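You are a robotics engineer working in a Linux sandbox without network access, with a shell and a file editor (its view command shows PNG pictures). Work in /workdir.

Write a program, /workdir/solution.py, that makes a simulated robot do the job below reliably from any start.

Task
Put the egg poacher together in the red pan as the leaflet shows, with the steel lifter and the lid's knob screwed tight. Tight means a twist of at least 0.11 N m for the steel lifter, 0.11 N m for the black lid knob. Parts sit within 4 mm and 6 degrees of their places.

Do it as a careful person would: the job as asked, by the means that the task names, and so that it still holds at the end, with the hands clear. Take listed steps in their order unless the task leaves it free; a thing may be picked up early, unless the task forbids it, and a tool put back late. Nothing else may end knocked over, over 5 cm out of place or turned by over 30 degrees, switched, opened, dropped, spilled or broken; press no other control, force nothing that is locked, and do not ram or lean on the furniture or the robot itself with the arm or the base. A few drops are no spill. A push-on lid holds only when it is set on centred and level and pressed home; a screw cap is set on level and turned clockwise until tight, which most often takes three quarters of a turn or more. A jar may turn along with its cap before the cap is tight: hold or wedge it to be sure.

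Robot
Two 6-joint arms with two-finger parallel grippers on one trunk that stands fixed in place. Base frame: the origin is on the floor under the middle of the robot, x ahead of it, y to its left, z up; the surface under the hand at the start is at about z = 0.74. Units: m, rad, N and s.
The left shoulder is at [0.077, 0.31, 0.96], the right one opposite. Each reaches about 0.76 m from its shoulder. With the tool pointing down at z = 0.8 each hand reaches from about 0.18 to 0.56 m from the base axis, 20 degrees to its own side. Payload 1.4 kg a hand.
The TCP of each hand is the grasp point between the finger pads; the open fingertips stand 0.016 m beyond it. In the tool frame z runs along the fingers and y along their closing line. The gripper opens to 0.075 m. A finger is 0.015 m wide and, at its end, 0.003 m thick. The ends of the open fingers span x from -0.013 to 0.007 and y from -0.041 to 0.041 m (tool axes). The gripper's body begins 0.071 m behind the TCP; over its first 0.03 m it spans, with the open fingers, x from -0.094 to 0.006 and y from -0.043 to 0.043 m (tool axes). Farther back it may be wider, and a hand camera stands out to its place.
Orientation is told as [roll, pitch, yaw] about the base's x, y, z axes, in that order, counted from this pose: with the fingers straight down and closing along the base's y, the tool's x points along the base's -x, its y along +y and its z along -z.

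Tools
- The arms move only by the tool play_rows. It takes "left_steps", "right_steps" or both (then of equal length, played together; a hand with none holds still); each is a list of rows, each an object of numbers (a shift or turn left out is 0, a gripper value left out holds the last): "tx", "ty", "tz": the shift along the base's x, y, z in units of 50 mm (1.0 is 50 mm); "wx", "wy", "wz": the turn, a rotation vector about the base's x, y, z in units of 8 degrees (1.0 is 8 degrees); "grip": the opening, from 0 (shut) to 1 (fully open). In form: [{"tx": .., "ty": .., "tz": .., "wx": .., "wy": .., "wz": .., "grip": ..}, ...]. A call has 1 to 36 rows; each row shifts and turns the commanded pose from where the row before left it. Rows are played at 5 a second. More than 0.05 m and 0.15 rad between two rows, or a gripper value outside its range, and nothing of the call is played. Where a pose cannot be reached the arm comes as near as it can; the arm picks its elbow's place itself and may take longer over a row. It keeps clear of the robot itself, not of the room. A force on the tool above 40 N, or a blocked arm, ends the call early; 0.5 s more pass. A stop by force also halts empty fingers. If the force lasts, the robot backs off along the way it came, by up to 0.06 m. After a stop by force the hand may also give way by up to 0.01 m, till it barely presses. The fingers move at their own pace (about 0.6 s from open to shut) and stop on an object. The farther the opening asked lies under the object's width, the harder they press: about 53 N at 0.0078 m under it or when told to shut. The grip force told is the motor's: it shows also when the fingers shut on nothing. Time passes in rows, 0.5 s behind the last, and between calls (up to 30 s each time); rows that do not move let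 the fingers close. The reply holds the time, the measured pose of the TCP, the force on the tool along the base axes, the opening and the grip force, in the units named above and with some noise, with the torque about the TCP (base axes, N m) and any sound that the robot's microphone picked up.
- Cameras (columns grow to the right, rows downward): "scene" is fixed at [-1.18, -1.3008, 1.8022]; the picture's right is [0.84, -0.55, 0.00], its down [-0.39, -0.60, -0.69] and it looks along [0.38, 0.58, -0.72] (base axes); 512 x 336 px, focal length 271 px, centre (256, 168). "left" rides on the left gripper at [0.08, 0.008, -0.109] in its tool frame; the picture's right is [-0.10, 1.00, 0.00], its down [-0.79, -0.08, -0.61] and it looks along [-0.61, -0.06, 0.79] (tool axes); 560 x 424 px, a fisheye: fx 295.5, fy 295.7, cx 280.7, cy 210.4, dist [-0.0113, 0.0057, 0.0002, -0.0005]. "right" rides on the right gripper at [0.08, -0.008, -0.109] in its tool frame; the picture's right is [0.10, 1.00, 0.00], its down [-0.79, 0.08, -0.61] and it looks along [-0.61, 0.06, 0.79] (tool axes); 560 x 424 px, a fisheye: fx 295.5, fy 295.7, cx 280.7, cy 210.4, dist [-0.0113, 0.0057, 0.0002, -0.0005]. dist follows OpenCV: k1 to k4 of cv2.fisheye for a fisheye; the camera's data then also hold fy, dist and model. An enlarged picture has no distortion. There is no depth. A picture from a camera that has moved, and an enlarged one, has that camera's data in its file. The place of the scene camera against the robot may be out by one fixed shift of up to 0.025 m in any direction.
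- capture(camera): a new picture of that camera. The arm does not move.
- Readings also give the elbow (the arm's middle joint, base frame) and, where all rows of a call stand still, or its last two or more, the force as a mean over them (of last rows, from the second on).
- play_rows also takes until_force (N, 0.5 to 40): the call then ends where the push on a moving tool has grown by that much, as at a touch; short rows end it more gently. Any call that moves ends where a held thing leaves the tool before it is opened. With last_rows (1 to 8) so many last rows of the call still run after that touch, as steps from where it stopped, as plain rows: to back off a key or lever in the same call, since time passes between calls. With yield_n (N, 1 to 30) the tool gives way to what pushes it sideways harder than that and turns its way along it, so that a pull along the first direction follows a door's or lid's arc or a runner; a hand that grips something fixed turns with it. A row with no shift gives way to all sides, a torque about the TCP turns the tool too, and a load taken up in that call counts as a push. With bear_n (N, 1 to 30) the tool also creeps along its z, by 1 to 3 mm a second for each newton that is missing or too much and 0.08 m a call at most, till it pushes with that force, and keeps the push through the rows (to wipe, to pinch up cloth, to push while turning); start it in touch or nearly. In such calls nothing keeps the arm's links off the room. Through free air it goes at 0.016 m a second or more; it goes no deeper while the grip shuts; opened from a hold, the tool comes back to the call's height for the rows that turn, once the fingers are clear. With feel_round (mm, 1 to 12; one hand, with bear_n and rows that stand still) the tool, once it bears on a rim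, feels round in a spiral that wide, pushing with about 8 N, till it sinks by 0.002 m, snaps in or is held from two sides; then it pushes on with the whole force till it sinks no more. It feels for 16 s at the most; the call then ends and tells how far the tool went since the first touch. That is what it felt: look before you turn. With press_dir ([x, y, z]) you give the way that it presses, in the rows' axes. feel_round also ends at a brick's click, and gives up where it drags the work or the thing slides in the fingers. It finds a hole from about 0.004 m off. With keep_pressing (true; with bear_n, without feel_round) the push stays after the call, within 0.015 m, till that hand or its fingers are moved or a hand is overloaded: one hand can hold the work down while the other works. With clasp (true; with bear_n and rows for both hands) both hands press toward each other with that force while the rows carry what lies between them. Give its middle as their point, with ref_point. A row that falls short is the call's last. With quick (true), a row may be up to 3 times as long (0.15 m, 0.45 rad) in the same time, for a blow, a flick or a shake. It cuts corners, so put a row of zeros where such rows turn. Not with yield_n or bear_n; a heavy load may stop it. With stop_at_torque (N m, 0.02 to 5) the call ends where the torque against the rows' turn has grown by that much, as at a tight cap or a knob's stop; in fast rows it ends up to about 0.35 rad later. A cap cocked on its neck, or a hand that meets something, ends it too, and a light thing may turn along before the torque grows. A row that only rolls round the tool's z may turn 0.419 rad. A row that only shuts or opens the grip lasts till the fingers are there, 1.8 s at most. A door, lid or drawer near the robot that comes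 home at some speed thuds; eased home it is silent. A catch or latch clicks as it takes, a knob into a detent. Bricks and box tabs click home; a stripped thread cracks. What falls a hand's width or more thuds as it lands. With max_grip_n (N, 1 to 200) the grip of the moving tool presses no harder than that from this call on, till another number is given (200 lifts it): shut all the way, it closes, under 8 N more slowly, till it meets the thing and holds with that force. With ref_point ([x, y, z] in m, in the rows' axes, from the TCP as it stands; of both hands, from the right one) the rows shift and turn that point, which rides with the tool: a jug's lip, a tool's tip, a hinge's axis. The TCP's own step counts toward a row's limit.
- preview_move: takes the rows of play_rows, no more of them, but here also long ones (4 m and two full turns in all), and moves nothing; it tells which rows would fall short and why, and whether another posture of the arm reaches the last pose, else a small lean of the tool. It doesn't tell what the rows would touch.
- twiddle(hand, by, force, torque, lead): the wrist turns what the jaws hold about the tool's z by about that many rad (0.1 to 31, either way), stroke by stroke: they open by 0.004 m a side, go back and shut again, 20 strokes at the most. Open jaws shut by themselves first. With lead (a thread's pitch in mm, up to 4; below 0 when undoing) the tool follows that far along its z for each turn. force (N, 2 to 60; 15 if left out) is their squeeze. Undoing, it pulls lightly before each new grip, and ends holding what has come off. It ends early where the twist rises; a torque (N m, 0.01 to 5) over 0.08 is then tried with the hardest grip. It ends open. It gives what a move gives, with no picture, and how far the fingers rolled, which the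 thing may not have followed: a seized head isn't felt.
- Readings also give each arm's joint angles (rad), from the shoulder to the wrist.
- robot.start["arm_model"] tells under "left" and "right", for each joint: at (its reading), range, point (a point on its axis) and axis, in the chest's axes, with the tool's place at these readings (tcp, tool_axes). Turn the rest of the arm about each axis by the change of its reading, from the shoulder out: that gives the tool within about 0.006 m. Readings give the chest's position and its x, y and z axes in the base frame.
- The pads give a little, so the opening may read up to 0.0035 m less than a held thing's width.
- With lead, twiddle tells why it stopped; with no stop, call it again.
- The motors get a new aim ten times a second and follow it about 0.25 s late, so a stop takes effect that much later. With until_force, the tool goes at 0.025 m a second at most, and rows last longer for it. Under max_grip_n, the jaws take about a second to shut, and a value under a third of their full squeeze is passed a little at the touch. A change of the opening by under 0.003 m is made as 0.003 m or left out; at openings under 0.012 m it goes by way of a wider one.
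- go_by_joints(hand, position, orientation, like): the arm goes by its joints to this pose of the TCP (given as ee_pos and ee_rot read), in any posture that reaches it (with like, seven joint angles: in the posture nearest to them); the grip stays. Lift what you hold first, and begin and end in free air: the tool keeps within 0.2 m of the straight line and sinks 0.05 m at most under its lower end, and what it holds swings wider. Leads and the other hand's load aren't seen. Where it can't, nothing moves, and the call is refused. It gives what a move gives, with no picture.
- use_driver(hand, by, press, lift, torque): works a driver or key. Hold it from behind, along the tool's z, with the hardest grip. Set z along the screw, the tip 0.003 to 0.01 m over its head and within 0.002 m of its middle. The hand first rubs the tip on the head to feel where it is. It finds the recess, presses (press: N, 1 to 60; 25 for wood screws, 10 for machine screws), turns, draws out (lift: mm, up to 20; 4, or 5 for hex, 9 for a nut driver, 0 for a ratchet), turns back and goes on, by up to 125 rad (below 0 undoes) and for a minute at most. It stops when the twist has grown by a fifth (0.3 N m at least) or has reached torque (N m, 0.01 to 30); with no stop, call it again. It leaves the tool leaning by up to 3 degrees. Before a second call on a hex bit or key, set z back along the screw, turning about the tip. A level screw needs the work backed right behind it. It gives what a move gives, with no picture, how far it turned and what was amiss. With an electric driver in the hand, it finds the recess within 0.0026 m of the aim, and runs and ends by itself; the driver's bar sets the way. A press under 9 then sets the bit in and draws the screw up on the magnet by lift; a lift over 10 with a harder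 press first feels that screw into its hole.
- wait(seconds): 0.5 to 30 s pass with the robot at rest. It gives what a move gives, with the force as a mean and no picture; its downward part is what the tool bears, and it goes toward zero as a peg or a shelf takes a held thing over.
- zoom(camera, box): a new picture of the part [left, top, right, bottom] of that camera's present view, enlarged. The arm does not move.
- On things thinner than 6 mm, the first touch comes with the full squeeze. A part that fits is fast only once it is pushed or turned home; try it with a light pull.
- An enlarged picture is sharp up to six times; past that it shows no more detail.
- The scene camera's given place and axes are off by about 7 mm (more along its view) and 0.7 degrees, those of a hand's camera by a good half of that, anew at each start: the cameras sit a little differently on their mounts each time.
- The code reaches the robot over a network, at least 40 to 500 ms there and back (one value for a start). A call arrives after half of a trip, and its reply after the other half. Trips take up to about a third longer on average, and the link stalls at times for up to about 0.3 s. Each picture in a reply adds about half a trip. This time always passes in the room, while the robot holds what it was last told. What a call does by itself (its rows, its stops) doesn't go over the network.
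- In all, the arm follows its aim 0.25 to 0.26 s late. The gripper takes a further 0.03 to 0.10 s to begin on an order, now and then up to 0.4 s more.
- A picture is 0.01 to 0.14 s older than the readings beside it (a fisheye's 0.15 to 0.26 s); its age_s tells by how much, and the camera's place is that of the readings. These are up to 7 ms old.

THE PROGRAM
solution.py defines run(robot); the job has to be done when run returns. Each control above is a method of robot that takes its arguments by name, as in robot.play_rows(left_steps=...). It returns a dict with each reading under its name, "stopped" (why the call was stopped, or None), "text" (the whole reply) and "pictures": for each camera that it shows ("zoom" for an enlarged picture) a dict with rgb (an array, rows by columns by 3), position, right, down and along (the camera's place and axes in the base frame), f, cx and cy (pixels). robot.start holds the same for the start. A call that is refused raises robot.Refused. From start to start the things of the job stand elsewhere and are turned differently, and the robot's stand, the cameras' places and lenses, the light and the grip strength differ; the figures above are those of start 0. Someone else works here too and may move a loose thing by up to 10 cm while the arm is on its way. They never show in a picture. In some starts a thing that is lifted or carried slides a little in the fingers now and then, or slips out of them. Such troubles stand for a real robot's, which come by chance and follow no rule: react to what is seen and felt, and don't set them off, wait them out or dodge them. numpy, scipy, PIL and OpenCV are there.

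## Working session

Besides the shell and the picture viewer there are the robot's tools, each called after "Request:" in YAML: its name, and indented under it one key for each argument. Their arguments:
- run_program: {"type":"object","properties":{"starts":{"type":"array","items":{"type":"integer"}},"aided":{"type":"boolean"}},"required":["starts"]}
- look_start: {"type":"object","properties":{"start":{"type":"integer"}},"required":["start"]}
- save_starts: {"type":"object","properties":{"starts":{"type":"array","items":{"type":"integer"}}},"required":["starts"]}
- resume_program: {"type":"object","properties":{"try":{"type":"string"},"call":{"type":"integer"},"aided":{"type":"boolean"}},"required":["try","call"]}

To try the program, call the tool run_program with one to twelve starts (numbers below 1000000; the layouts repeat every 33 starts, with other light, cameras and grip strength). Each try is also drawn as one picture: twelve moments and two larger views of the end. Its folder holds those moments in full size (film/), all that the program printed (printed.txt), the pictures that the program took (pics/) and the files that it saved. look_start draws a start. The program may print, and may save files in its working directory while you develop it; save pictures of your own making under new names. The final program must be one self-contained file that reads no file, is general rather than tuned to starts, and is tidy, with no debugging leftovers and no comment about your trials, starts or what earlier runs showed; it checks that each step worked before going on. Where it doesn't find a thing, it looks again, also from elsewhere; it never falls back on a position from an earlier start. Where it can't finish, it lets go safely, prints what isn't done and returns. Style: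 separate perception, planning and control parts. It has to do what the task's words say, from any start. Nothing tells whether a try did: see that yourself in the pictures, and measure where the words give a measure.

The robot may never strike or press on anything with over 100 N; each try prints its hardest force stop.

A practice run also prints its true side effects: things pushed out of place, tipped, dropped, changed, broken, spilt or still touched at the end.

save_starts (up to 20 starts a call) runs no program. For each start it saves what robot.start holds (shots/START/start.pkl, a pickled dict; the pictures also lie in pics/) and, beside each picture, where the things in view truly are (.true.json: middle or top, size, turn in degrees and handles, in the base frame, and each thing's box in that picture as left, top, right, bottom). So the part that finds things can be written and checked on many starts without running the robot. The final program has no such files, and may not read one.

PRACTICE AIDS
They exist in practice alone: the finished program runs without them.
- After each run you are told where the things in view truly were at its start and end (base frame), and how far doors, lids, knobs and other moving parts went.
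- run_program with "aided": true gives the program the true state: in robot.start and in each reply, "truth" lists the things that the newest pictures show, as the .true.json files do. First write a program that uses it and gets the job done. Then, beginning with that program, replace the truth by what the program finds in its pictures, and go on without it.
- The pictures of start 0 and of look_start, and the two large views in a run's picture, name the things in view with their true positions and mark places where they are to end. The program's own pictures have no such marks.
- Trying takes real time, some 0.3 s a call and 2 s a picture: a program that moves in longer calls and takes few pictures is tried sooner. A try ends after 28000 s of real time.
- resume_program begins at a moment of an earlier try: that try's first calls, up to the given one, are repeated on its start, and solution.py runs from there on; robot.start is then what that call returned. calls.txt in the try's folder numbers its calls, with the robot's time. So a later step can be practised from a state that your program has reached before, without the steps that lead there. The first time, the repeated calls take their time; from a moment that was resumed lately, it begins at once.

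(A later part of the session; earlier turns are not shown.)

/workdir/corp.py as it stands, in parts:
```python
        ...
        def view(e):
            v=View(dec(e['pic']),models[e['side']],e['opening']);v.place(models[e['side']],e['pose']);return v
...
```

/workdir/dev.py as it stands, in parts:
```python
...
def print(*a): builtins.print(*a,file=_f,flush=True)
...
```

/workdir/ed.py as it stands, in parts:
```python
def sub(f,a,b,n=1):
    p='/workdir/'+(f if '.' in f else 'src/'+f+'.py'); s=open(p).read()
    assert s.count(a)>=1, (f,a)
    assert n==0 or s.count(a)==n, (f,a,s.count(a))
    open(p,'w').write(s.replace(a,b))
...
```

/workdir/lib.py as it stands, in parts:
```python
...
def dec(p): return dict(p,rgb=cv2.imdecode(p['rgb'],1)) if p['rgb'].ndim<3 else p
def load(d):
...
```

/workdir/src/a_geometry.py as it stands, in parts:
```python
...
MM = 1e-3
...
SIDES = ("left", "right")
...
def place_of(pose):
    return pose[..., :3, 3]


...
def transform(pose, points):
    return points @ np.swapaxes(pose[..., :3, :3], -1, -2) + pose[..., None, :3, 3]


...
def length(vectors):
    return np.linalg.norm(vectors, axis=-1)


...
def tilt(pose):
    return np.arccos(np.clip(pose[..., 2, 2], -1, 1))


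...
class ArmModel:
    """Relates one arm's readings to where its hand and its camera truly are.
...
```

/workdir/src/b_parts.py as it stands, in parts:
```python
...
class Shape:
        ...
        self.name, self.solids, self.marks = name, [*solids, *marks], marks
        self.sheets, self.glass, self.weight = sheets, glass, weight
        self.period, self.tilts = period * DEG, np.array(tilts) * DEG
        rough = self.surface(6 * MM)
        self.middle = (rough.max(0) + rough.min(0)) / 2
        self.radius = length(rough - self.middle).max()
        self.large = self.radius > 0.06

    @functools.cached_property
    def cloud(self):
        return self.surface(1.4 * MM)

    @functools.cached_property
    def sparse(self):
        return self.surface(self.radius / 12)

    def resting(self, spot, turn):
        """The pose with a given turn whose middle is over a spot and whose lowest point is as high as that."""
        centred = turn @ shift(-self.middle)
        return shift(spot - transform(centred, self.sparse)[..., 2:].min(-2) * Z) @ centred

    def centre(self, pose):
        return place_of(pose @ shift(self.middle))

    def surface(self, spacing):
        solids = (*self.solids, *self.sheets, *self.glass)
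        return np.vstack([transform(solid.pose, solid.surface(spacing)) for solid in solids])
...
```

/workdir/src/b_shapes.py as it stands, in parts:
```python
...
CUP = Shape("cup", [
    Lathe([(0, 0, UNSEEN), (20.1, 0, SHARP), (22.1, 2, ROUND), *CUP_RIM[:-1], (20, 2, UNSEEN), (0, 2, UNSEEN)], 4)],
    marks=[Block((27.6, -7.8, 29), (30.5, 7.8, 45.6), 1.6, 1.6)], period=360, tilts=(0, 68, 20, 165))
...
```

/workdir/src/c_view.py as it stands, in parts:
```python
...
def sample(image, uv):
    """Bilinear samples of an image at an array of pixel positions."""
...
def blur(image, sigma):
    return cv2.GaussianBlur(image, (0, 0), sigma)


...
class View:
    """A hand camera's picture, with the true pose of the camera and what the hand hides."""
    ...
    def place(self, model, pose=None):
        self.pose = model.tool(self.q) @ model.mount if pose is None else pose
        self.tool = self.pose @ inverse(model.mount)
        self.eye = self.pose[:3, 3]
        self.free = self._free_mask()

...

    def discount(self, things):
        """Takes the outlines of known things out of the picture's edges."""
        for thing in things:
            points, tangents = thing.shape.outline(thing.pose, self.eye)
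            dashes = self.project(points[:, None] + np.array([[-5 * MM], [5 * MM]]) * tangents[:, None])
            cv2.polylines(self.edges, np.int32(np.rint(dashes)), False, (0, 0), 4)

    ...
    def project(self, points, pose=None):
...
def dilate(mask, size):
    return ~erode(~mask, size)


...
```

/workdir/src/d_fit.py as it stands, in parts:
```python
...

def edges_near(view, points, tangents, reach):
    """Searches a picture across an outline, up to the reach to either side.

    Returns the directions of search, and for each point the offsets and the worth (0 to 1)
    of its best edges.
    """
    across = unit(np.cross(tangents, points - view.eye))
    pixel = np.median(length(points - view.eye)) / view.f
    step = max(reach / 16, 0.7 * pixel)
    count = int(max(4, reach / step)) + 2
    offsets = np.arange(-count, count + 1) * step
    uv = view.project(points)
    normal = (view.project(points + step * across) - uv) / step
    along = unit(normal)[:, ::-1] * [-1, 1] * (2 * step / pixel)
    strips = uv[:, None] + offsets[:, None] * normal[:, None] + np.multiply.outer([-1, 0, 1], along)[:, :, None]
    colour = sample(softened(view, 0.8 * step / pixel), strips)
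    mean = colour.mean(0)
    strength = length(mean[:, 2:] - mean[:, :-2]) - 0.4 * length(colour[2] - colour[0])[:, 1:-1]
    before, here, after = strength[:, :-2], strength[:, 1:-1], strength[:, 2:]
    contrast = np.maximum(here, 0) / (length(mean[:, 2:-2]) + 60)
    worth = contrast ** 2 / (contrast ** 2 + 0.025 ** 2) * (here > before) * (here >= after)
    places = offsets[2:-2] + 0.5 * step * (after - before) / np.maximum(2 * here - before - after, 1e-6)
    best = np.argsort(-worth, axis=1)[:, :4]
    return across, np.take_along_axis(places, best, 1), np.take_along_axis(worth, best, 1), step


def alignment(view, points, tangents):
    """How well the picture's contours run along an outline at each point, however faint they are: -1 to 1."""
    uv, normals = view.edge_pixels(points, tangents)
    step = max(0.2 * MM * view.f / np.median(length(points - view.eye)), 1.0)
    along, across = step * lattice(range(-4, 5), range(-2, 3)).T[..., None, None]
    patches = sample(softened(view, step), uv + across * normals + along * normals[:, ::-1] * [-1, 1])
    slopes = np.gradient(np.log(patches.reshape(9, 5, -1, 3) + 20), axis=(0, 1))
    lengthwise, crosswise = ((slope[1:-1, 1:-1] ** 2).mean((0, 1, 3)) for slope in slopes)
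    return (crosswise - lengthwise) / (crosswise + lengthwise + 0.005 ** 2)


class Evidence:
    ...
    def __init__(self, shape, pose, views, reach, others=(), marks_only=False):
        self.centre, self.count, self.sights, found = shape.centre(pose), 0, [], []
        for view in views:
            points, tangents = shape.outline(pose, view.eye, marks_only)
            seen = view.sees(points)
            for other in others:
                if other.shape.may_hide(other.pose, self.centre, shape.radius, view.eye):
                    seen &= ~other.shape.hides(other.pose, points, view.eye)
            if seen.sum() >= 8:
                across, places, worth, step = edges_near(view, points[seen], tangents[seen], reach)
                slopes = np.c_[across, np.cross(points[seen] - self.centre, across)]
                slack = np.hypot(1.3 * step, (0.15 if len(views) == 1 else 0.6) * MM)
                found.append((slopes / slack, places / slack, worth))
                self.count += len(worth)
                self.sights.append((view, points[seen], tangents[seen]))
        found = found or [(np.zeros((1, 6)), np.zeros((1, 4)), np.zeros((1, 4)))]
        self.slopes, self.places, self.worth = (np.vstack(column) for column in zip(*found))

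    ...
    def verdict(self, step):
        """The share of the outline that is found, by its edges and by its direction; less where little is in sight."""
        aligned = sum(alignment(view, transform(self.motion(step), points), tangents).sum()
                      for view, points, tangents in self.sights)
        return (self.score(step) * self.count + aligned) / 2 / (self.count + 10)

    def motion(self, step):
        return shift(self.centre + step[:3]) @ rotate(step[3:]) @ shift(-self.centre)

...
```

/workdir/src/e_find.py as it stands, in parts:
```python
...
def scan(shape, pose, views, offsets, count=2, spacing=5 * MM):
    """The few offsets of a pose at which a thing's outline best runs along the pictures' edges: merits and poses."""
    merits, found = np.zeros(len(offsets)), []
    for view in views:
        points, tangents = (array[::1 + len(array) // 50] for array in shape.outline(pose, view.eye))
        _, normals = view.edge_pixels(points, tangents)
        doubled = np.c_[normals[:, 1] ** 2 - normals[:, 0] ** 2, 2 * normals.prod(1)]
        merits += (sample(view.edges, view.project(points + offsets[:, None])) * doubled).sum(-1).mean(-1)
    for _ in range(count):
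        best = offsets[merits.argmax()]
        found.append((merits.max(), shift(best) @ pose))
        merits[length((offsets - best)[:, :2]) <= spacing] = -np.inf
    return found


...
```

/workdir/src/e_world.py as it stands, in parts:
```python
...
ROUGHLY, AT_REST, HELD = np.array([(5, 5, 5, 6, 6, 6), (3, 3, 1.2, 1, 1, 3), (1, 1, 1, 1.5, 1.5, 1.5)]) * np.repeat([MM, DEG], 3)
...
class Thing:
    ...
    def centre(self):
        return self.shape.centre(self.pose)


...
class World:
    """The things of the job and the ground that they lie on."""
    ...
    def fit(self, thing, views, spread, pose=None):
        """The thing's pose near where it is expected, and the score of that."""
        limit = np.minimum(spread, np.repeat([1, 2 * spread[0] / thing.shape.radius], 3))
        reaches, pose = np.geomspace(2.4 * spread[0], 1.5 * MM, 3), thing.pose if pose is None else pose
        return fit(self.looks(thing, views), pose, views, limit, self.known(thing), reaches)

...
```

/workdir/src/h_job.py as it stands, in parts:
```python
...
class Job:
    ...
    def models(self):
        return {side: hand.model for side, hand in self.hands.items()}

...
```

```bash
cd /workdir; sed -n 200,540p src/h_job.py
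```

```text
        for _ in range(4):
            place, planned = planner.placing(hand.side, self.load.grip, self.load.held, aside)
            self.travel(hand, raised(planned, place.hover + 10 * MM))
            self.check_surroundings(hand, thing)
            tool = self.aim(place, planned)
            change = difference(tool, planned)
            if length(change[:3]) < 15 * MM and length(change[3:]) < 7 * DEG:
                return place, tool
        raise Mishap(f"the {thing.shape.name} keeps sliding in the fingers")

    def set_down(self, planner, aside=False):
        """Sets the load down at the best place and returns that; what doesn't go in there is put aside."""
        hand, thing = self.load.hand, self.load.thing
        for offset in np.array([(0, 0), (0, 0), (1, 0), (-1, 0), (0, 1), (0, -1)]) * 1.3 * MM:
            place, tool = self.carry_over(planner, aside)
            if place.base:
                hand.approach([raised(tool, place.hover)], within=0.35 * MM)
                tool = self.aim(place, tool)
            target = shift(spin(Z, heading(tool[:3, 0]))[:3, :2] @ offset) @ tool
            if hand.approach(raised(target, np.linspace(place.hover, 2 * MM, 3)), within=0.35 * MM):
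                if place.fall or abs(hand.touch_down(target)) < (2.5 if place.base else 8) * MM:
                    self.release(spun_like(thing.shape, place.pose, self.load.pose))
                    return place
            hand.bear(thing.shape.weight)
            hand.withdraw(raised(tool, place.hover + 10 * MM))
            if not place.base:
                raise Mishap(f"something is in the way of the {thing.shape.name}")
        return self.set_down(planner, aside=True)

    def release(self, pose):
        """Opens the hand and takes it up from the part, which is left at a pose."""
        load, self.load = self.load, None
        load.thing.pose = pose
        load.hand.open_to(load.grip.opening)
        load.hand.glide(backed_off(load.hand.pose, HOVER), rest=2)

    def let_go(self):
        """Sets the load down by touch alone: on free ground if there is some in reach, or else right below."""
        hand, thing = self.load.hand, self.load.thing
        with contextlib.suppress(Mishap):
            _, tool = self.planner(thing, []).placing(hand.side, self.load.grip, self.load.held)
            self.travel(hand, raised(tool, HOVER))
        gap = Relief(self.world.heights(thing)).clearance(self.load.pose[None], thing.shape.sparse, 0)[0]
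        with contextlib.suppress(Mishap):
            hand.touch_down(raised(hand.pose, -gap))
        self.release(self.load.pose)

    def misfit(self, hand, thing, place):
        """The step from a place on a base to where the part is seen."""
        view = self.zoom_on(hand, place.base, 0)
        self.world.move(place.base, self.measure(hand, place.base, view=view))
        thing.pose = self.measure(hand, thing, view=view if thing.shape.large else None)
        return difference(thing.pose, spun_like(thing.shape, place.pose, thing.pose))

    def sits(self, hand, thing, place):
        """Whether a part is seen to sit in its place; if so, it is noted as put in."""
        miss = self.misfit(hand, thing, place)
        sunk = np.clip(miss[2], -place.thread, 0)
        if length(miss[:3] - sunk * Z) > (4.5 if thing.shape is LID else 3.2) * MM or length(miss[3:]) > 3.8 * DEG:
            return False
        self.world.mount(thing, raised(place.pose, sunk))
        return True

    def put_aside(self, thing, away_from):
        places = [p for p in stopovers(self.world, thing, self.random) if apart(p.pose, away_from.pose) > 0.15]
        planner = self.planner(thing, places[:60])
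        self.pick_up(planner)
        self.set_down(planner)

    def make_room(self, planner):
        """Clears the pan, puts a neighbour aside or slides the pan away, if a part needs that; True if it did."""
        world, thing = self.world, planner.thing
        others = [other for other in world.loose(thing, world.pan) if other.pose is not None]
        for other in filter(world.on_pan, others):
            self.put_aside(other, world.pan)
            return True
        covered = overhung(thing, world.pan.pose)
        cost = np.inf if covered else planner.grasp()[0]
        if cost < (np.inf if self.mishaps < 2 else GRAZE):
            return False
        worthwhile = cost - GRAZE / 2
        for other in [] if covered else others:
            if planner.grasp(world.heights(thing, other))[0] < worthwhile:
                self.put_aside(other, thing)
                return True
        handles = [part for part in (world.lid, world.lifter, world.plate) if part in world.assembly]
        return bool(handles) and self.slide_pan(planner, handles[0], worthwhile)

    def slide_pan(self, planner, handle, worthwhile):
        """Slides the pan a little, by a part that is in it, away from a loose part; False if that is no use."""
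        world = self.world
        cost, side, grasp, step = plan_slide(planner, handle, self.slid)
        if cost >= worthwhile:
            return False
        hand, grip = self.hands[side], GRIPS[handle.shape][0]
        self.take_hold(hand, handle, grip, grasp)
        start = hand.pose
        self.slid += step
        hand.drag(shift(step) @ start)
        world.move(handle, shift(place_of(hand.pose) - place_of(start)) @ handle.pose)
        hand.open_to(grip.opening)
        hand.glide(backed_off(hand.pose, HOVER), rest=2)
        world.move(handle, self.measure(hand, handle))
        world.assembly.pop(world.lid, None)  # it has to be seen to sit well again
        self.look_round()
        return True

    def put_in(self, planner):
        """Brings a part to one of its goals, if need be by stopovers, and checks that it sits there."""
        thing = planner.thing
        nearest = min(planner.goals, key=lambda place: apart(place.pose, thing.pose))
        if self.load and self.load.thing is not thing:
            self.let_go()
        if not self.load:
            there = apart(nearest.pose, thing.pose) < 8 * MM and self.sits(self.look_at(thing), thing, nearest)
            if there or self.make_room(planner):
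                return
        for _ in range(7):
            if not self.load:
                self.pick_up(planner)
            hand, place = self.load.hand, self.set_down(planner)
            if place in planner.goals and self.sits(hand, thing, place):
                return
        raise Mishap(f"the {thing.shape.name} doesn't come to sit in its place")

    # ---- Screwing --------------------------------------------------------------------

    def hover_over(self, screw, base):
        """Takes the hand that can best turn a screw over it; returns the hand and its stroke round the screw."""
        side, stroke = plan_strokes(self.world, screw, self.models)
        hand, above = self.hands[side], raised(stroke[len(stroke) // 2], HOVER)
        self.travel(hand, shift(place_of(screw.pose)) @ above, GRIPS[screw.shape][0].opening)
        self.world.move(base, self.measure(hand, base))
        self.follow_screw(hand, screw)
        return hand, stroke

    def follow_screw(self, hand, screw):
        """Notes how far a screw has sunk, and how it has shifted with all that it stands on."""
        pose = self.measure(hand, screw)
        self.world.mount(screw, raised(screw.pose, pose[2, 3] - screw.pose[2, 3]))
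        self.world.move(screw, pose)

    @staticmethod
    def grip_head(hand, screw, path):
        """Turns the open fingers round a screw's head along a path of grasps, and shuts them on it."""
        tools = shift(place_of(screw.pose)) @ path
        if hand.pose[2, 3] > tools[0, 2, 3] + HOVER / 2:
            hand.approach(raised(tools[0], DESCENT))
        if len(tools) > 1:
            hand.follow(np.r_[[hand.q], hand.model.joints(tools)])
            hand.settle(tools[-1], within=0.8 * MM)
        hand.squeeze(200)
        if not GRIPS[screw.shape][0].holds(hand.opening):
            raise Mishap(f"the fingers missed the {screw.shape.name}")

    def tighten(self, screw):
        """Turns a screw in, stroke by stroke, till a fresh grip can't turn it any farther."""
        seat, = seats(self.world, screw)
        hand, stroke = self.hover_over(screw, seat.base)
        reached = len(stroke) // 2
        for count in range(1, int(9 * 2 * np.pi / STROKE_STEP / len(stroke)) + 2):
            self.grip_head(hand, screw, stroke[reached::-1])
            start = hand.pose
            hand.bear(-PRESS)
            free = hand.follow(hand.model.joints(shift(place_of(screw.pose)) @ stroke), rest=2, stop_at_torque=TWIST)
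            turned = np.pi / 2 - wrap(yaw_of(hand.pose) - yaw_of(start) + np.pi / 2)
            hand.bear(0.0)
            hand.open_to(GRIPS[screw.shape][0].opening)
            reached = int(np.clip(round(turned / STROKE_STEP), 0, len(stroke) - 1))
            if not free and turned < 20 * DEG:
                break
            if count % 3 == 0:
                self.follow_screw(hand, screw)
        else:
            raise Mishap(f"the {screw.shape.name} doesn't come tight")
        hand.glide(raised(hand.pose, HOVER), rest=2)
        if self.misfit(hand, screw, seat)[2] + seat.thread > 2 * MM:
            raise Mishap(f"the {screw.shape.name} sticks before it is home")
        self.world.mount(screw, raised(seat.pose, -seat.thread))
        self.tight.add(screw)

    def square_plate(self):
        """Turns the plate back by its tight lifter, as far as it has turned in the pan.

        Returns the hand that has last looked at the pan, and the pan's pose as that saw it.
        """
        world = self.world
        for _ in range(5):
            hand = self.look_at(world.pan)
            view = self.zoom_on(hand, world.pan, 5 * MM)
            pan = self.measure(hand, world.pan, view=view)
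            world.move(world.pan, pan)
            world.move(world.plate, self.measure(hand, world.plate, view=view))
            skew = wrap(yaw_of(world.plate.pose) - yaw_of(pan), PLATE.period)
            if abs(skew) < (2.5 if self.squared else 1.5) * DEG:
                self.squared = True
                return hand, pan
            hand, stroke = self.hover_over(world.lifter, world.plate)
            half, axis = len(stroke) // 2, shift(place_of(world.lifter.pose))
            self.grip_head(hand, world.lifter, stroke[half:half + 1])
            turn = spin(Z, np.clip(-skew, -half * STROKE_STEP, half * STROKE_STEP))
            hand.approach([axis @ turn @ inverse(axis) @ hand.pose], within=1 * MM)
            hand.open_to(GRIPS[LIFTER][0].opening)
            hand.glide(raised(hand.pose, HOVER))
            world.move(world.plate, world.plate.pose @ turn)
        raise Mishap("the cup plate doesn't turn into its place")

    # ---- The steps -------------------------------------------------------------------

    def require(self, *things):
        for thing in things:
            if thing.pose is None:
                raise Mishap(f"the {thing.shape.name} isn't to be seen")

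    def fit_part(self, thing):
        self.require(thing)
        self.put_in(self.planner(thing, seats(self.world, thing)))

    def fit_cup(self):
        """Puts in a cup that lies in the way on the pan, or else the one that is easiest to bring to a free hole."""
        world = self.world
        cups = [cup for cup in world.cups if cup not in world.assembly]
        cups = [self.load.thing] if self.load and self.load.thing in cups else cups
        self.require(*cups)
        in_the_way = list(filter(world.on_pan, cups))
        goals = seats(world, cups[0]) if in_the_way else awkward_first(world, cups[0], self.models)
        self.put_in(min((self.planner(cup, goals) for cup in in_the_way or cups), key=lambda p: p.grasp()[0]))

    def check_cups(self):
        """Looks over the plate and all cups before the lid covers them; a cup that is off has to go in again."""
        world = self.world
        hand, pan = self.square_plate()
        seen = {}
        for cup in world.cups:
            del world.assembly[cup]
            place = min(seats(world, cup), key=lambda seat: apart(seat.pose, cup.pose))
            seen[cup] = self.measure(hand, cup)
            miss = difference(seen[cup], place.pose)
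            if length(miss[:3]) > 3.5 * MM or length(miss[3:]) > 4.5 * DEG:
                cup.pose = seen[cup]
                return
            world.mount(cup, place.pose)
        world.move(world.pan, pan)
        for cup, pose in seen.items():
            world.mount(cup, pose)
        self.cups_checked = True

    def to_do(self):
        """The steps that are still to be taken, in the leaflet's order: each one's name and method."""
        world, fitted, call = self.world, self.world.assembly, functools.partial
        steps = [(self.calibrated, "find the parts", self.get_bearings),
                 (world.plate in fitted, "put the cup plate into the pan", call(self.fit_part, world.plate)),
                 (world.lifter in fitted, "set the steel lifter on its stud", call(self.fit_part, world.lifter)),
                 (world.lifter in self.tight, "screw the steel lifter tight", call(self.tighten, world.lifter)),
                 (self.squared, "square the cup plate in the pan", self.square_plate),
                 *[(cup in fitted, "put a cup in", self.fit_cup) for cup in world.cups],
                 (self.cups_checked, "check the cups", self.check_cups),
                 (world.lid in fitted, "put the lid on", call(self.fit_part, world.lid)),
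                 (world.knob in fitted, "set the knob on its stud", call(self.fit_part, world.knob)),
                 (world.knob in self.tight, "screw the knob tight", call(self.tighten, world.knob))]
        return [(name, method) for done, name, method in steps if not done]

    def get_clear(self, keep_load):
        """Takes the hands away from whatever they were at; a part that has left the fingers counts as lost."""
        hand = self.load.hand if self.load else self.active
        if hand:
            hand.step([], rest=2)
            if self.load and not self.load.grip.holds(hand.opening):
                self.world.lose(self.load.thing, self.load.pose)
                self.load = None
            if not self.load:
                hand.bear(0.0)
                hand.open_to(hand.opening + 14 * MM * (hand.reading("grip_force") > 3))
            if hand is self.active:
                hand.glide(backed_off(hand.pose, 0.05))
        if self.load and not keep_load:
            self.let_go()
        self.park()

    def recover(self):
        """After a mishap: gets the hands clear and looks over the table anew."""
        world = self.world
        self.get_clear(keep_load=self.mishaps < 2)
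        if self.calibrated:
            for screw in (world.lifter, world.knob):
                if screw in world.assembly and screw.pose is not None:
                    if screw.pose[2, 3] > seats(world, screw)[0].pose[2, 3] - 1.5 * MM:
                        del world.assembly[screw]  # its thread hasn't taken, so it may have come off
            self.look_round()

    def search_pan(self):
        """Looks for a lifter that got lost near the pan: it may have dropped through a hole in the plate."""
        world, lifter = self.world, self.world.lifter
        if lifter.pose is None and lifter.former is not None and apart(lifter.former, world.pan.pose) < 0.16:
            self.require(world.plate)
            if world.on_pan(world.plate):
                world.assembly.pop(world.plate, None)
                self.put_aside(world.plate, world.pan)
                lifter.former = shift(world.pan.centre)
                self.look_round()
            self.require(lifter)

    def take_step(self):
        """Takes the next step; unless it has been looked for several times in vain, nothing may be missing."""
        if self.mishaps:
            self.recover()
        if self.calibrated:
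            self.require(self.world.pan)
            if self.mishaps > 1:
                self.search_pan()
            if self.mishaps < 3:
                self.require(*self.world.loose())
        self.to_do()[0][1]()

    def work(self):
        for _ in range(ATTEMPTS_ALLOWED):
            if not self.to_do() or self.mishaps > MISHAPS_ALLOWED:
                return
            try:
                self.take_step()
                self.mishaps = 0
            except (Mishap, ValueError, cv2.error) as mishap:  # the latter two come of a useless picture
                print(f"Mishap: {mishap}.")
                self.mishaps += 1


def run(robot):
    job = Job(robot)
    try:
        job.work()
    finally:
        with contextlib.suppress(Mishap):
            job.get_clear(keep_load=False)
        left = [name for name, _ in job.to_do()]
        print(f"Not done: {'; '.join(left)}." if left else "The egg poacher is put together.")
```

```bash
cd /workdir; cat t61.py; echo ------; cat t62.py; echo ------; cat t56.py; echo -----; cat t54.py; echo -----; cat t43.py; echo ----; cat lib.py | head -80
```

```text
from t56 import *
from t60 import lcases
if sys.argv[1]=='c':
  C={(d,k):p for d,k,p in pickle.load(open('cupcases.pkl','rb'))}
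  for d,k,V,W,cup,t in cases():
    if (d,k) not in C: continue
    t0=time.time(); s=W.search(cup,V); T=C[d,k]
    f=lambda p:(round(length(CUP.centre(p)-CUP.centre(T))*1000),round(np.degrees(np.arccos(np.clip(axis_of(p)@axis_of(T),-1,1)))),round(wrap(yaw_of(inverse(T)@p))/DEG))
    print(d[-2:],k,'%.2f'%s,f(cup.pose),[f(p) for p in cup.candidates],round(time.time()-t0),flush=True)
else:
  for d,k,V,W,th,t in lcases():
    t0=time.time(); s=W.search(th,V)
    f=lambda p:round(length(LIFTER.centre(p)-t['centre'])*1000)
    print(d[-2:],k,'%.2f'%s,f(th.pose),[f(p) for p in th.candidates],round(time.time()-t0),flush=True)
------
from lib import *
for d in sorted(glob.glob('runs/03[2568]_*')):
    L=pickle.load(open(d+'/log.pkl','rb')); cal=[e for e in L if e['tag']=='cal']
    if not cal: continue
    cal=cal[-1]; models={s:ArmModel(s,*cal['models'][s]) for s in SIDES}; R={}
    for tag,S in (('fit cup',CUP),('fit cup plate',PLATE),('fit lid knob',KNOB)):
      es=[e for e in L if e['tag']==tag]; es=es[:4] if S is PLATE else es[::max(1,len(es)//8)]; x=[]
      for e in es:
        v=View(dec(e['pic']),models[e['side']],e['opening']);v.place(models[e['side']],e['pose'])
        p,t=S.outline(e['items'][0][1],v.eye); ok=v.sees(p); p,t=p[ok],t[ok]
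        if not len(p): continue
        a=unit(np.cross(t,p-v.eye)); c=sample(blur(v.rgb,2),v.project(p[:,None]+a[:,None]*np.array([[-1.],[0],[1.]])*MM))
        x.append(np.percentile(((c[...,1]+5)/(c[...,2]+5)).max(1),10 if S is CUP else 80))
      if x: R[tag]=np.round([min(x),np.median(x),max(x)],2)
    print(d[-11:],*R.values())
------
from t43 import *
import os
# dataset: surveys after a cup drop
def cases():
    for d in sorted(glob.glob('runs/03[68]_*')):
        for k,(V,M,L) in enumerate(groups(d)):
            if not k: continue
            W=world_of(M['state']); tr=M['truth'].get('poaching cup',[]); pan=M['truth']['red poacher pan'][0]['centre']
            lost=[c for c in W.cups if c.pose is None]
            if not lost or len(tr)<4: continue
            g=W.pan.centre-pan
            seated=[c for c in W.cups if c in W.assembly]
            near=[t for t in tr if length((np.array(t['centre'])-pan)[:2])<0.11 and not any(length(c.centre-g-t['centre'])<6*MM for c in seated)]
            if near: yield d,k,V,W,lost[0],dict(near[0],centre=near[0]['centre']+g)
if __name__=='__main__':
    ims=[];C=[]
    for d,k,V,W,cup,t in cases():
        print(d,k,t['centre'].round(3),t['yaw'],t['tilt'],[x for x in t])
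        vs=views_of(CUP,shift(t['centre']-CUP.middle),V,(),4)
        for v in vs[:4]: ims.append(label(cv2.resize(draw(v,[],crop=(t['centre'],0.075)),(250,250)),d[-2:]+' %d t%d'%(k,t['tilt'])))
    sheet(ims,4)
-----
from t43 import *
def replay(d,idx):
    L=pickle.load(open('runs/'+d+'/log.pkl','rb'))
    cal=[e for e in L if e['tag']=='cal'][-1]; models={s:ArmModel(s,*cal['models'][s]) for s in SIDES}
    for i in idx:
        e=L[i]; S=[x for x in L[:i] if x['tag'] in('state','mapped') and 'state' in x][-1]['state']; W=world_of(S)
        for t,p in zip(W.things,e['world']): t.pose=p
        v=View(dec(e['pic']),models[e['side']],e['opening']);v.place(models[e['side']],e['pose'])
        yield W,W.things[e['thing']],v,e
if __name__=='__main__':
  for W,th,v,e in replay(sys.argv[1],map(int,sys.argv[2:])):
    t=time.time(); s=W.refind(th,v); print(round(s,2),th.centre.round(3),yaw_of(th.pose)/DEG,tilt(th.pose)/DEG,'%.1fs'%(time.time()-t))
-----
from lib import *
def groups(d):
    L=pickle.load(open(d+'/log.pkl','rb')); G={}
    for i,e in enumerate(L):
        if e['tag'] in('survey','resurvey'): G.setdefault(e['group'],[]).append(e)
    out=[]
    for g,es in G.items():
        n=g+len(es); models={s:ArmModel(s,*L[n]['models'][s]) for s in SIDES}; V=[]
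        for e in es:
            v=View(dec(e['pic']),models[e['side']],e['opening']);v.place(models[e['side']],e['pose']);V.append(v)
        for s in SIDES:
            if any(v.side==s for v in V): balance([v for v in V if v.side==s])
        yield V,L[n+1],L
def world_of(S):
    W=World()
    for t,p,f in zip(W.things,S['poses'],S['former']): t.pose=p; t.former=f
    W.assembly={W.things[k]:p for k,p in S['asm'].items()}
    W.table,W.cloth,W.rack=(np.unpackbits(m)[:W.table.size].reshape(W.table.shape)>0 for m in S['maps']); return W
if __name__=='__main__':
  ims=[]
  for k,(V,M,L) in enumerate(groups('runs/032_start16')):
    if k not in (2,3): continue
    W=world_of(M['state'] if k else [e for e in L if e['tag']=='state'][0]['state']); W.lifter.pose=None
    rgb=np.dstack([pooled(V,0.757,lambda im,_:im[...,c]) for c in (2,1,0)])
    r=blur(pooled(V,0.759,busyness,W.known()),4); free=W.free_for(LIFTER)
    a=np.uint8(np.clip(rgb*1.4,0,255)); b=cv2.applyColorMap(np.uint8(np.clip(r/(r*free).max()*255,0,255)),cv2.COLORMAP_VIRIDIS); b[~free]//=3
    for m,col in ((W.table,(0,255,0)),(W.cloth,(0,0,255))): a[m&~erode(m,3)]=col
    for n,(i,j) in enumerate(peaks(r*free,10,0.04)): cv2.putText(b,str(n),(int(j),int(i)),0,.5,(0,0,255))
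    ims+=[a,b]
  sheet(ims,2)
----
import glob,pickle,time,sys
exec(compile(''.join(open(f).read() for f in sorted(glob.glob('/workdir/src/*.py'))),'src','exec'))
np.set_printoptions(precision=2,suppress=True,linewidth=170)
_R=np.eye(4);_R[:3,:3]=Rotation.from_matrix(np.array([[0,1,0],[-0.7907,0,-0.6122],[-0.6122,0,0.7907]]).T).as_matrix()
MOUNT={h:shift((0.0801,s*0.0078,-0.1093))@spin(Z,s*np.radians(5.6))@_R for h,s in (('left',1),('right',-1))}
U6=np.repeat([MM,DEG],3)
def draw(view,items,size=None,crop=None):
    im=np.uint8(np.clip(255*(view.rgb/255)**0.75,0,255))[...,::-1].copy()
    k=2 if crop is None else 4
    im=cv2.resize(im,None,fx=k,fy=k,interpolation=cv2.INTER_CUBIC)
    for shape,pose in items:
        p,t=shape.outline(pose,view.eye); ok=view.sees(p)
        for (u,v),o in zip(view.project(p),ok): cv2.circle(im,(int(((u+.5)*k-.5)*8),int(((v+.5)*k-.5)*8)),20,(255,0,255) if o else (255,128,0),-1,cv2.LINE_AA,3)
    if crop is not None:
        u,v=view.project(np.array(crop[0]))*k; r=crop[1]/length(np.array(crop[0])-view.eye)*view.f*k
        im=cv2.warpAffine(im,np.array([[1,0,r-u],[0,1,r-v]]),(int(2*r),int(2*r)))
    im=im[::-1,::-1]
    if size:
        s=size/max(im.shape[:2]); im=cv2.resize(im,None,fx=s,fy=s,interpolation=cv2.INTER_AREA)
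        im=cv2.copyMakeBorder(im,0,size-im.shape[0],0,size-im.shape[1],0)
    return np.ascontiguousarray(im)
def sheet(ims,cols,name='v/a.png'):
    ims=list(ims)
    while len(ims)%cols: ims.append(ims[0]*0)
    cv2.imwrite(name,np.vstack([np.hstack(ims[i:i+cols]) for i in range(0,len(ims),cols)]))
def label(im,t): cv2.putText(im,t,(3,16),0,.55,(0,255,255),1,cv2.LINE_AA); return im
SH={s.name:s for s in (PAN,PLATE,LIFTER,CUP,LID,KNOB,BOARD)}
def dec(p): return dict(p,rgb=cv2.imdecode(p['rgb'],1)) if p['rgb'].ndim<3 else p
def load(d):
    L=pickle.load(open(d+'/log.pkl','rb'))
    cal=[e for e in L if e['tag']=='cal'][0]
    models={s:ArmModel(s,*cal['models'][s]) for s in SIDES}
    V=[]
    for e in L:
        if e['tag']=='survey':
            v=View(dec(e['pic']),models[e['side']],e['opening']);v.place(models[e['side']],e['pose']);V.append(v)
    for s in SIDES:
        if any(v.side==s for v in V): balance([v for v in V if v.side==s])
    return V,models,L
def true_things(n):
    import json
    o={}
    for cam in ('scene','left','right'):
        for f in glob.glob('/workdir/shots/%d/**/*%s.true.json'%(n%33,cam),recursive=True):
            t=json.load(open(f)); t=t['things'] if isinstance(t,dict) else t
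            for x in t: o[(x['name'],tuple(np.round(x.get('centre',[0,0,0]),2)))]=x
    return list(o.values())
def world(d):
    W=World(); P,W.table,W.cloth=pickle.load(open(d+'/world.pkl','rb'))
    for x,p in zip(W.things,P): x.pose=p
    return W
def gauge(W,t):
    a=[];b=[]
    for x,n in [(W.pan,'red poacher pan'),(W.plate,'cup plate'),(W.lid,'glass lid')]+[(c,'poaching cup') for c in W.cups]:
        c=x.shape.centre(x.pose); y=min(t[n],key=lambda y:length(c-y['centre'])); a.append(y['centre'][:2]); b.append(c[:2])
    M=cv2.estimateAffinePartial2D(np.array(a)*1000,np.array(b)*1000,method=cv2.LMEDS)[0]
    return lambda p:np.r_[M[:,:2]@p[:2]+M[:,2]/1000,p[2]]
def world_at(L,step=0):
    S=[e['state'] for e in L if e['tag']=='state' and e['state']['step']==step][0]; W=World()
    for t,p in zip(W.things,S['poses']): t.pose=p
    W.assembly={W.things[k]:p for k,p in S['asm'].items()}
    W.table,W.cloth,W.rack=(np.unpackbits(m)[:W.table.size].reshape(W.table.shape)>0 for m in S['maps'])
    return W
```

```bash
cd /workdir; cat t58.py; echo -----; cat t60.py; echo ----; cat t46.py; echo ----; cat sh.py; cat sm.sh; cat ed.py; ls runs | tail -30
```

```text
from t54 import *
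C={(d[-2:],k):p for d,k,p in pickle.load(open('cupcases.pkl','rb'))}
Z_=[('036_start26',116,1),('036_start26',142,1),('038_start50',191,4),('038_start50',461,11),('038_start51',296,6),('038_start52',236,5),('038_start53',258,6),('038_start54',277,5),('038_start55',306,6)]
def variant(kinds):
    a,b=kinds
    return Shape("cup",[Lathe([(0,0,UNSEEN),(20.1,0,a),(22.1,2,ROUND),(29,27,b),*CUP_RIM[1:-1],(20,2,UNSEEN),(0,2,UNSEEN)],4)],marks=CUP.marks,period=360)
if __name__=='__main__':
  spread=np.repeat([5*MM,12*DEG],3)
  for kinds in [(ROUND,UNSEEN),(SHARP,SHARP)][int(sys.argv[1]):][:1]:
    S=variant(kinds); print(kinds)
    for d,i,k in Z_[4:]:
        W,th,v,e=next(replay(d,[i])); true=C[d[-2:],k]; O=W.known(th)
        tp,ts=best_fit(S,[true],[v],O); R=[]
        for g in lean_guesses(S,th.centre):
            q,s=fit(S,g,[v],spread,O,(8*MM,4*MM)); R.append((s,q))
        R.sort(key=lambda x:-x[0]); ang=lambda q:round(np.degrees(np.arccos(np.clip(axis_of(q)@axis_of(tp),-1,1))))
        rank=[n for n,(s,q) in enumerate(R) if ang(q)<8][:1]
        F=[q for s,q in R if ang(q)>12][:6]; F=[best_fit(S,[q],[v],O) for q in F]; fp,fs=max(F,key=lambda x:x[1])
        n=lambda p:Evidence(S,p,[v],2*MM,O).count
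        print(d[-2:],i,'off',((th.centre-S.centre(tp))/MM).round(),'true %.2f n%d rank'%(ts,n(tp)),rank,'false %.2f n%d ang %d tilt %d'%(fs,n(fp),ang(fp),tilt(fp)/DEG),flush=True)
-----
from t43 import *
def lcases(pat='runs/038_*',name='steel lifter'):
    for d in sorted(glob.glob(pat)):
        for k,(V,M,L) in enumerate(groups(d)):
            if not k: continue
            W=world_of(M['state']); th=W.lifter if 'lifter' in name else W.knob; tr=M['truth'].get(name); pan=M['truth']['red poacher pan'][0]['centre']
            if th.pose is not None or th.former is None or not tr: continue
            g=W.pan.centre-pan
            if length((np.array(tr[0]['centre'])-pan)[:2])<0.11: yield d,k,V,W,th,dict(tr[0],centre=tr[0]['centre']+g)
def scan2(shape,pose,views,offsets):
    merits=np.zeros(len(offsets)); n=0
    for view in views:
        P,T=shape.outline(pose,view.eye); points,tangents=P[::1+len(P)//50],T[::1+len(P)//50]
        _,normals=view.edge_pixels(points,tangents); doubled=np.c_[normals[:,1]**2-normals[:,0]**2,2*normals.prod(1)]
        merits+=(sample(view.edges,view.project(points+offsets[:,None]))*doubled).sum(-1).mean(-1); n+=len(P)
    return merits,n
if __name__=='__main__':
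  out=[]
  for d,k,V,W,th,t in lcases():
    shape=th.shape; spot=np.r_[shape.centre(th.former)[:2],0.77]
    res={}
    for nv in (4,8):
        vs=views_of(shape,th.former,V,(),count=nv)
        for v in vs: v.discount([o for o in W.things if o.pose is not None])
        for name,turns in (('all',leanings(22.5,180)),('rest',np.concatenate([spin(Z,around(1+int(19.5*np.sin(l))))@spin(Y,l) for l in shape.tilts]))):
            steps=np.arange(-84,85,3); offsets=lattice(steps,steps,[0])*MM
            H=cv2.dilate(W.heights(W.leaflet),np.ones((3,3))); rows,columns=map_cells(spot+offsets); best=np.zeros((2,len(offsets)))
            for pose in shape.resting(spot,turns):
                points=transform(pose,shape.sparse[::7]); across=np.rint((points-spot)[:,:2]/MAP_STEP).astype(int)
                cells=(rows[:,None]+across[:,0])*MAP.shape[1]+columns[:,None]+across[:,1]
                offsets[:,2]=(H.take(cells,mode='clip')-points[:,2]).max(1)-1*MM
                m,n=scan2(shape,pose,vs,offsets); best=np.maximum(best,[m,m*np.sqrt(n)])
            r=[]
            for b in best:
                b=b.copy(); rank=None
                for n in range(12):
                    i=b.argmax(); p=spot+offsets[i]
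                    if length((p-t['centre'])[:2])<16*MM: rank=n; break
                    b[length((offsets-offsets[i])[:,:2])<25*MM]=0
                r.append(rank)
            res[nv,name]=r
    print(d[-2:],k,t['centre'].round(3),t['tilt'],'from former',round(length((spot-t['centre'])[:2])*1000),res,flush=True)
----
from t43 import *
def setup(d,step=2):
    L=pickle.load(open('runs/'+d+'/log.pkl','rb'))
    S=[e for e in L if e['tag']=='state' and e['state']['step']==step][0]['state']
    W=world_of(S); models={s:ArmModel(s,*S['models'][s]) for s in SIDES}
    return W,models
def against(W,thing,rng,lean):
    """roll until contact"""
    H=W.heights(thing); G=W.ground(); R=Relief(H); sh=thing.shape
    while True:
        p=np.array([rng.uniform(.2,.66),rng.uniform(-.45,.7),0]); i,j=map_cells(p); p[2]=G[i,j]
        if not W.table[i,j]: continue
        a=rng.uniform(0,2*np.pi); pose=sh.resting(p,spin(Z,a)@spin(Y,lean*DEG))
        if R.clearance(pose[None],sh.cloud[::3],0)[0]<-1.5*MM: continue
        d=circle(np.array(a+np.pi/2)); path=shift(np.outer(np.arange(0,120)*MM,d))@pose
        c=R.clearance(path,sh.cloud[::3],0); hit=np.flatnonzero(c<-2.5*MM)
        if not len(hit): continue
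        q=path[hit[0]-1]; ctr=sh.centre(q); i,j=map_cells(ctr)
        if abs(G[i,j]-p[2])>1*MM: continue
        nxt=transform(path[min(hit[0]+2,119)],sh.cloud[::3]); k=(nxt[:,2]-H[map_cells(nxt)]).argmin(); pt=nxt[k]
        who=min(W.known(thing),key=lambda t:length(cloud_of(t)[::5,:2]-pt[:2]).min()); dd=length(cloud_of(who)[::5,:2]-pt[:2]).min()
        return q,(who.shape.name if dd<5*MM else 'cloth' if W.cloth[map_cells(pt)] else 'rack' if W.rack[map_cells(pt)] else 'board')
if __name__=='__main__':
    import collections
    for d in sys.argv[1:]:
        W,models=setup(d); rng=np.random.default_rng(1); th=W.lifter
        P=Planner(W,th,seats(W,th),models,rng); C=collections.defaultdict(lambda:[0,0]); bad=[]
        t=time.time()
        for n in range(150):
            th.pose,who=against(W,th,rng,81)
            c=P.grasp()[0]; C[who][0]+=1
            if not np.isfinite(c): C[who][1]+=1; bad.append((who,th.centre[:2].round(2).tolist(),round(heading(axis_of(th.pose))/DEG)))
        print(d,dict(C),round(time.time()-t)); print([b for b in bad if b[0] not in('pan','cloth')])
----
from lib import *
import re
d=sorted(glob.glob('runs/*'))[-1] if sys.argv[1]=='-' else glob.glob('runs/%s*'%sys.argv[1])[0]
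L=pickle.load(open(d+'/log.pkl','rb'))
cal=[e for e in L if e['tag']=='cal'][0]
models={s:ArmModel(s,*cal['models'][s]) for s in SIDES}
SH={s.name:s for s in (PAN,PLATE,LIFTER,CUP,LID,KNOB,BOARD)}
def view(i):
    e=L[i];v=View(dec(e['pic']),models[e['side']],e['opening']);v.place(models[e['side']],e['pose']);return v
if __name__=='__main__':
    a=sys.argv[2]
    if re.fullmatch(r'[\d,:]+',a): idx=[i for t in a.split(',') for i in (range(*map(int,t.split(':'))) if ':' in t else [int(t)]) if i<len(L) and 'pic' in L[i]]
    else: idx=[i for i,e in enumerate(L) if 'pic' in e and re.fullmatch(a,e['tag'])]
    n=len(idx);cols=int(sys.argv[3]) if len(sys.argv)>3 else (3 if n<=6 else 4 if n<=12 else 6); size=min(560,1600//cols)
    sheet([label(draw(view(i),[(SH[k],p) for k,p in L[i].get('items',[])],size),'%d %s'%(i,L[i]['tag'])) for i in idx],cols); print(idx)
#!/bin/bash
# sm.sh run... : only what is out of the ordinary
for r in "$@"; do echo "== $r"; ./lg.sh $r | awk '
/STEP/{step=$0; if ($0 !~ / m0 /) print; next}
/Mishap|STOPPED|EXC|END|DRAG|LOOSE|TEXT|Not done|LET GO|Error|File /{print; next}
/PICK/{n++; next}
/placing/{p=p substr($2,1,1); next}
/ down /{if ($2>2||$2<-2.5) print; next}
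/MISFIT/{s=$0; sub(/.*\[/,"",s); sub(/\]/,"",s); split(s,a," "); if (a[1]^2+a[2]^2>6.5 || a[4]^2+a[5]^2+a[6]^2>8) print; next}
/(fit|held|refind) .* s0\.[0-4]/{if ($0 !~ /refit/) print; next}
END{print "places", p}' | cut -c1-140; done
def sub(f,a,b,n=1):
    p='/workdir/'+(f if '.' in f else 'src/'+f+'.py'); s=open(p).read()
    assert s.count(a)>=1, (f,a)
    assert n==0 or s.count(a)==n, (f,a,s.count(a))
    open(p,'w').write(s.replace(a,b))
def between(f,a,b,new):
    p='/workdir/'+(f if '.' in f else 'src/'+f+'.py'); s=open(p).read(); i=s.index(a); j=s.index(b,i) if b else len(s)
    open(p,'w').write(s[:i]+new+s[j:])
035_start23
035_start24
035_start29
035_start31
035_start32
035_start40
035_start42
035_start43
035_start44
035_start45
036_start22
036_start26
036_start27
036_start29
036_start46
036_start47
036_start48
036_start49
037_start50
037_start51
037_start52
037_start53
037_start54
037_start55
038_start50
038_start51
038_start52
038_start53
038_start54
038_start55
```

```bash
cd /workdir; cat > /tmp/e1.py <<'EOF'
from ed import *
sub('c_view','''    def discount(self, things):
''','''    @functools.cached_property
    def yellow(self):
        _, green, blue = np.moveaxis(blur(self.rgb, max(1.0, self.f / 600)) + 5, -1, 0)
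        return dilate(green > 1.6 * blue, 2 * round(self.f / 220) + 1).astype(np.float32)

    def coloured_like(self, shape, uv):
        """One at the pixels that lie at or next to the colour of a shape; only the cups have a telling one."""
        return sample(self.yellow, uv) if shape is CUP else np.ones(uv.shape[:-1], np.float32)

    def discount(self, things):
''')
sub('d_fit','def edges_near(view, points, tangents, reach):','def edges_near(view, shape, points, tangents, reach):')
sub('d_fit','''(here > before) * (here >= after)
''','''(here > before) * (here >= after)
    worth *= view.coloured_like(shape, strips[1, :, 2:-2])
''')
sub('d_fit','def alignment(view, points, tangents):','def alignment(view, shape, points, tangents):')
sub('d_fit','    return (crosswise - lengthwise) / (crosswise + lengthwise + 0.005 ** 2)','    return (crosswise - lengthwise) / (crosswise + lengthwise + 0.005 ** 2) * view.coloured_like(shape, uv)')
sub('d_fit','self.centre, self.count, self.sights, found = shape.centre(pose), 0, [], []','self.shape, self.centre, self.count, self.sights, found = shape, shape.centre(pose), 0, [], []')
sub('d_fit','edges_near(view, points[seen], tangents[seen], reach)','edges_near(view, shape, points[seen], tangents[seen], reach)')
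sub('d_fit','alignment(view, transform(self.motion(step), points), tangents)','alignment(view, self.shape, transform(self.motion(step), points), tangents)')
sub('e_find','''        merits += (sample(view.edges, view.project(points + offsets[:, None])) * doubled).sum(-1).mean(-1)
''','''        uv = view.project(points + offsets[:, None])
        merits += ((sample(view.edges, uv) * doubled).sum(-1) * view.coloured_like(shape, uv)).mean(-1)
''')
EOF
PYTHONPATH=. python3 /tmp/e1.py; export OMP_NUM_THREADS=1 OPENBLAS_NUM_THREADS=1; cat t68.py 2>/dev/null | head -5; (time python3 t61.py c) > o1.txt 2>&1 &
cat > t63.py <<'EOF'
from lib import *
# regression: scores of logged cup fits
for d in sorted(glob.glob('runs/03[2568]_*')):
    L=pickle.load(open(d+'/log.pkl','rb')); cal=[e for e in L if e['tag']=='cal']
    if not cal: continue
    cal=cal[-1]; models={s:ArmModel(s,*cal['models'][s]) for s in SIDES}; R={}
    es=[e for e in L if e['tag']=='fit cup']
    if d[5:8]=='038': es=es[:6]
    for e in es[::2]:
        v=View(dec(e['pic']),models[e['side']],e['opening']);v.place(models[e['side']],e['pose'])
        W=World()
        for t,p in zip(W.things,e['world']): t.pose=p
        th=W.things[e['thing']]; th.pose=e['items'][0][1]; held=np.allclose(e['spread'],HELD)
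        p,s=W.fit(th,[v],HELD if held else AT_REST)
        R.setdefault(('held' if held else 'rest')+('L' if tilt(th.pose)>.5 else ''),[]).append((s,length(place_of(p)-place_of(th.pose))/MM))
    print(d[-11:],{k:(len(x),round(min(x)[0],2),round(np.median([a for a,b in x]),2),round(max(b for a,b in x),1)) for k,x in sorted(R.items())},flush=True)
EOF
time python3 t63.py; wait; cat o1.txt
```

```text
032_start15 {'held': (5, np.float32(0.69), np.float32(0.81), np.float64(0.1)), 'rest': (9, np.float32(0.76), np.float32(0.81), np.float64(0.3))}
032_start16 {}
032_start17 {'held': (6, np.float32(0.73), np.float32(0.78), np.float64(0.7)), 'rest': (12, np.float32(0.0), np.float32(0.81), np.float64(0.3))}
032_start18 {'held': (5, np.float32(0.69), np.float32(0.8), np.float64(0.2)), 'rest': (9, np.float32(0.78), np.float32(0.83), np.float64(0.4))}
032_start19 {'held': (4, np.float32(0.75), np.float32(0.79), np.float64(0.1)), 'rest': (9, np.float32(0.78), np.float32(0.81), np.float64(0.5))}
032_start21 {'held': (6, np.float32(0.74), np.float32(0.79), np.float64(0.6)), 'rest': (11, np.float32(0.78), np.float32(0.82), np.float64(0.7))}
032_start28 {'held': (4, np.float32(0.77), np.float32(0.79), np.float64(0.3)), 'rest': (8, np.float32(0.71), np.float32(0.81), np.float64(0.4))}
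032_start30 {'held': (4, np.float32(0.79), np.float32(0.8), np.float64(0.1)), 'rest': (9, np.float32(0.71), np.float32(0.8), np.float64(0.3))}
035_start23 {}
035_start24 {'held': (9, np.float32(0.73), np.float32(0.79), np.float64(0.2)), 'rest': (7, np.float32(0.8), np.float32(0.84), np.float64(0.1))}
035_start29 {}
035_start31 {'held': (9, np.float32(0.74), np.float32(0.8), np.float64(0.1)), 'rest': (7, np.float32(0.75), np.float32(0.84), np.float64(0.2))}
035_start32 {'held': (9, np.float32(0.69), np.float32(0.83), np.float64(0.1)), 'rest': (8, np.float32(0.75), np.float32(0.85), np.float64(0.1))}
035_start40 {'held': (10, np.float32(0.62), np.float32(0.81), np.float64(0.1)), 'rest': (8, np.float32(0.72), np.float32(0.85), np.float64(0.2))}
035_start42 {'held': (10, np.float32(0.67), np.float32(0.77), np.float64(0.9)), 'rest': (8, np.float32(0.78), np.float32(0.83), np.float64(0.2))}
035_start43 {'held': (9, np.float32(0.73), np.float32(0.81), np.float64(0.1)), 'rest': (7, np.float32(0.8), np.float32(0.82), np.float64(0.3))}
035_start44 {'held': (9, np.float32(0.7), np.float32(0.76), np.float64(0.4)), 'rest': (7, np.float32(0.76), np.float32(0.84), np.float64(0.1))}
035_start45 {'held': (8, np.float32(0.76), np.float32(0.8), np.float64(0.5)), 'rest': (6, np.float32(0.79), np.float32(0.83), np.float64(0.1))}
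036_start22 {'held': (7, np.float32(0.73), np.float32(0.81), np.float64(0.1)), 'rest': (18, np.float32(0.03), np.float32(0.82), np.float64(0.3))}
036_start26 {'held': (9, np.float32(0.7), np.float32(0.81), np.float64(0.2)), 'heldL': (1, np.float32(0.83), np.float32(0.83), np.float64(0.3)), 'rest': (8, np.float32(0.81), np.float32(0.82), np.float64(0.1)), 'restL': (1, np.float32(0.82), np.float32(0.82), np.float64(0.0))}
036_start27 {'held': (9, np.float32(0.68), np.float32(0.81), np.float64(0.1)), 'rest': (7, np.float32(0.81), np.float32(0.82), np.float64(0.1))}
036_start29 {'held': (8, np.float32(0.71), np.float32(0.79), np.float64(0.2)), 'rest': (7, np.float32(0.8), np.float32(0.81), np.float64(0.3))}
036_start46 {'held': (8, np.float32(0.68), np.float32(0.78), np.float64(0.2)), 'rest': (6, np.float32(0.78), np.float32(0.83), np.float64(0.3))}
036_start47 {'held': (8, np.float32(0.74), np.float32(0.83), np.float64(0.1)), 'rest': (6, np.float32(0.77), np.float32(0.83), np.float64(0.3))}
036_start48 {'held': (10, np.float32(0.76), np.float32(0.81), np.float64(0.1)), 'rest': (9, np.float32(0.74), np.float32(0.81), np.float64(0.1)), 'restL': (1, np.float32(0.81), np.float32(0.81), np.float64(0.1))}
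036_start49 {'held': (9, np.float32(0.73), np.float32(0.8), np.float64(0.2)), 'rest': (7, np.float32(0.78), np.float32(0.81), np.float64(0.0))}
038_start50 {'held': (1, np.float32(0.75), np.float32(0.75), np.float64(0.1)), 'rest': (2, np.float32(0.8), np.float32(0.81), np.float64(0.0))}
038_start51 {'held': (1, np.float32(0.83), np.float32(0.83), np.float64(0.1)), 'rest': (1, np.float32(0.85), np.float32(0.85), np.float64(0.0)), 'restL': (1, np.float32(0.33), np.float32(0.33), np.float64(1.0))}
038_start52 {'held': (1, np.float32(0.76), np.float32(0.76), np.float64(0.1)), 'rest': (1, np.float32(0.82), np.float32(0.82), np.float64(0.0))}
038_start53 {'held': (1, np.float32(0.75), np.float32(0.75), np.float64(0.1)), 'rest': (2, np.float32(0.84), np.float32(0.84), np.float64(0.0))}
038_start54 {'held': (1, np.float32(0.75), np.float32(0.75), np.float64(0.4)), 'rest': (1, np.float32(0.85), np.float32(0.85), np.float64(0.0)), 'restL': (1, np.float32(0.25), np.float32(0.25), np.float64(1.3))}
038_start55 {'held': (1, np.float32(0.84), np.float32(0.84), np.float64(0.1)), 'rest': (1, np.float32(0.85), np.float32(0.85), np.float64(0.0)), 'restL': (1, np.float32(0.73), np.float32(0.73), np.float64(0.0))}
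26 1 0.57 (12, 173, -150) [(12, 173, -150), (10, 56, -21)] 43
26 2 0.71 (5, 1, -1) [(5, 1, -1), (15, 52, -20)] 31
50 4 0.60 (349, 81, 77) [(349, 81, 77), (6, 7, -22), (15, 74, 175), (136, 45, -52)] 38
50 11 0.44 (14, 62, 134) [(14, 62, 134)] 30
50 15 0.46 (8, 57, -157) [(8, 57, -157)] 30
51 6 0.88 (0, 0, 0) [] 29
52 5 0.89 (0, 0, 0) [] 27
53 6 0.74 (8, 4, 0) [(8, 4, 0), (19, 134, -150), (53, 131, -143)] 34
53 9 0.76 (6, 41, 129) [] 36
54 5 0.85 (0, 0, 0) [] 35
55 6 0.82 (1, 2, 0) [] 32

real	6m55.322s
user	7m2.222s
sys	0m5.778s
real	0m43.256s
user	0m40.830s
sys	0m1.175s
```

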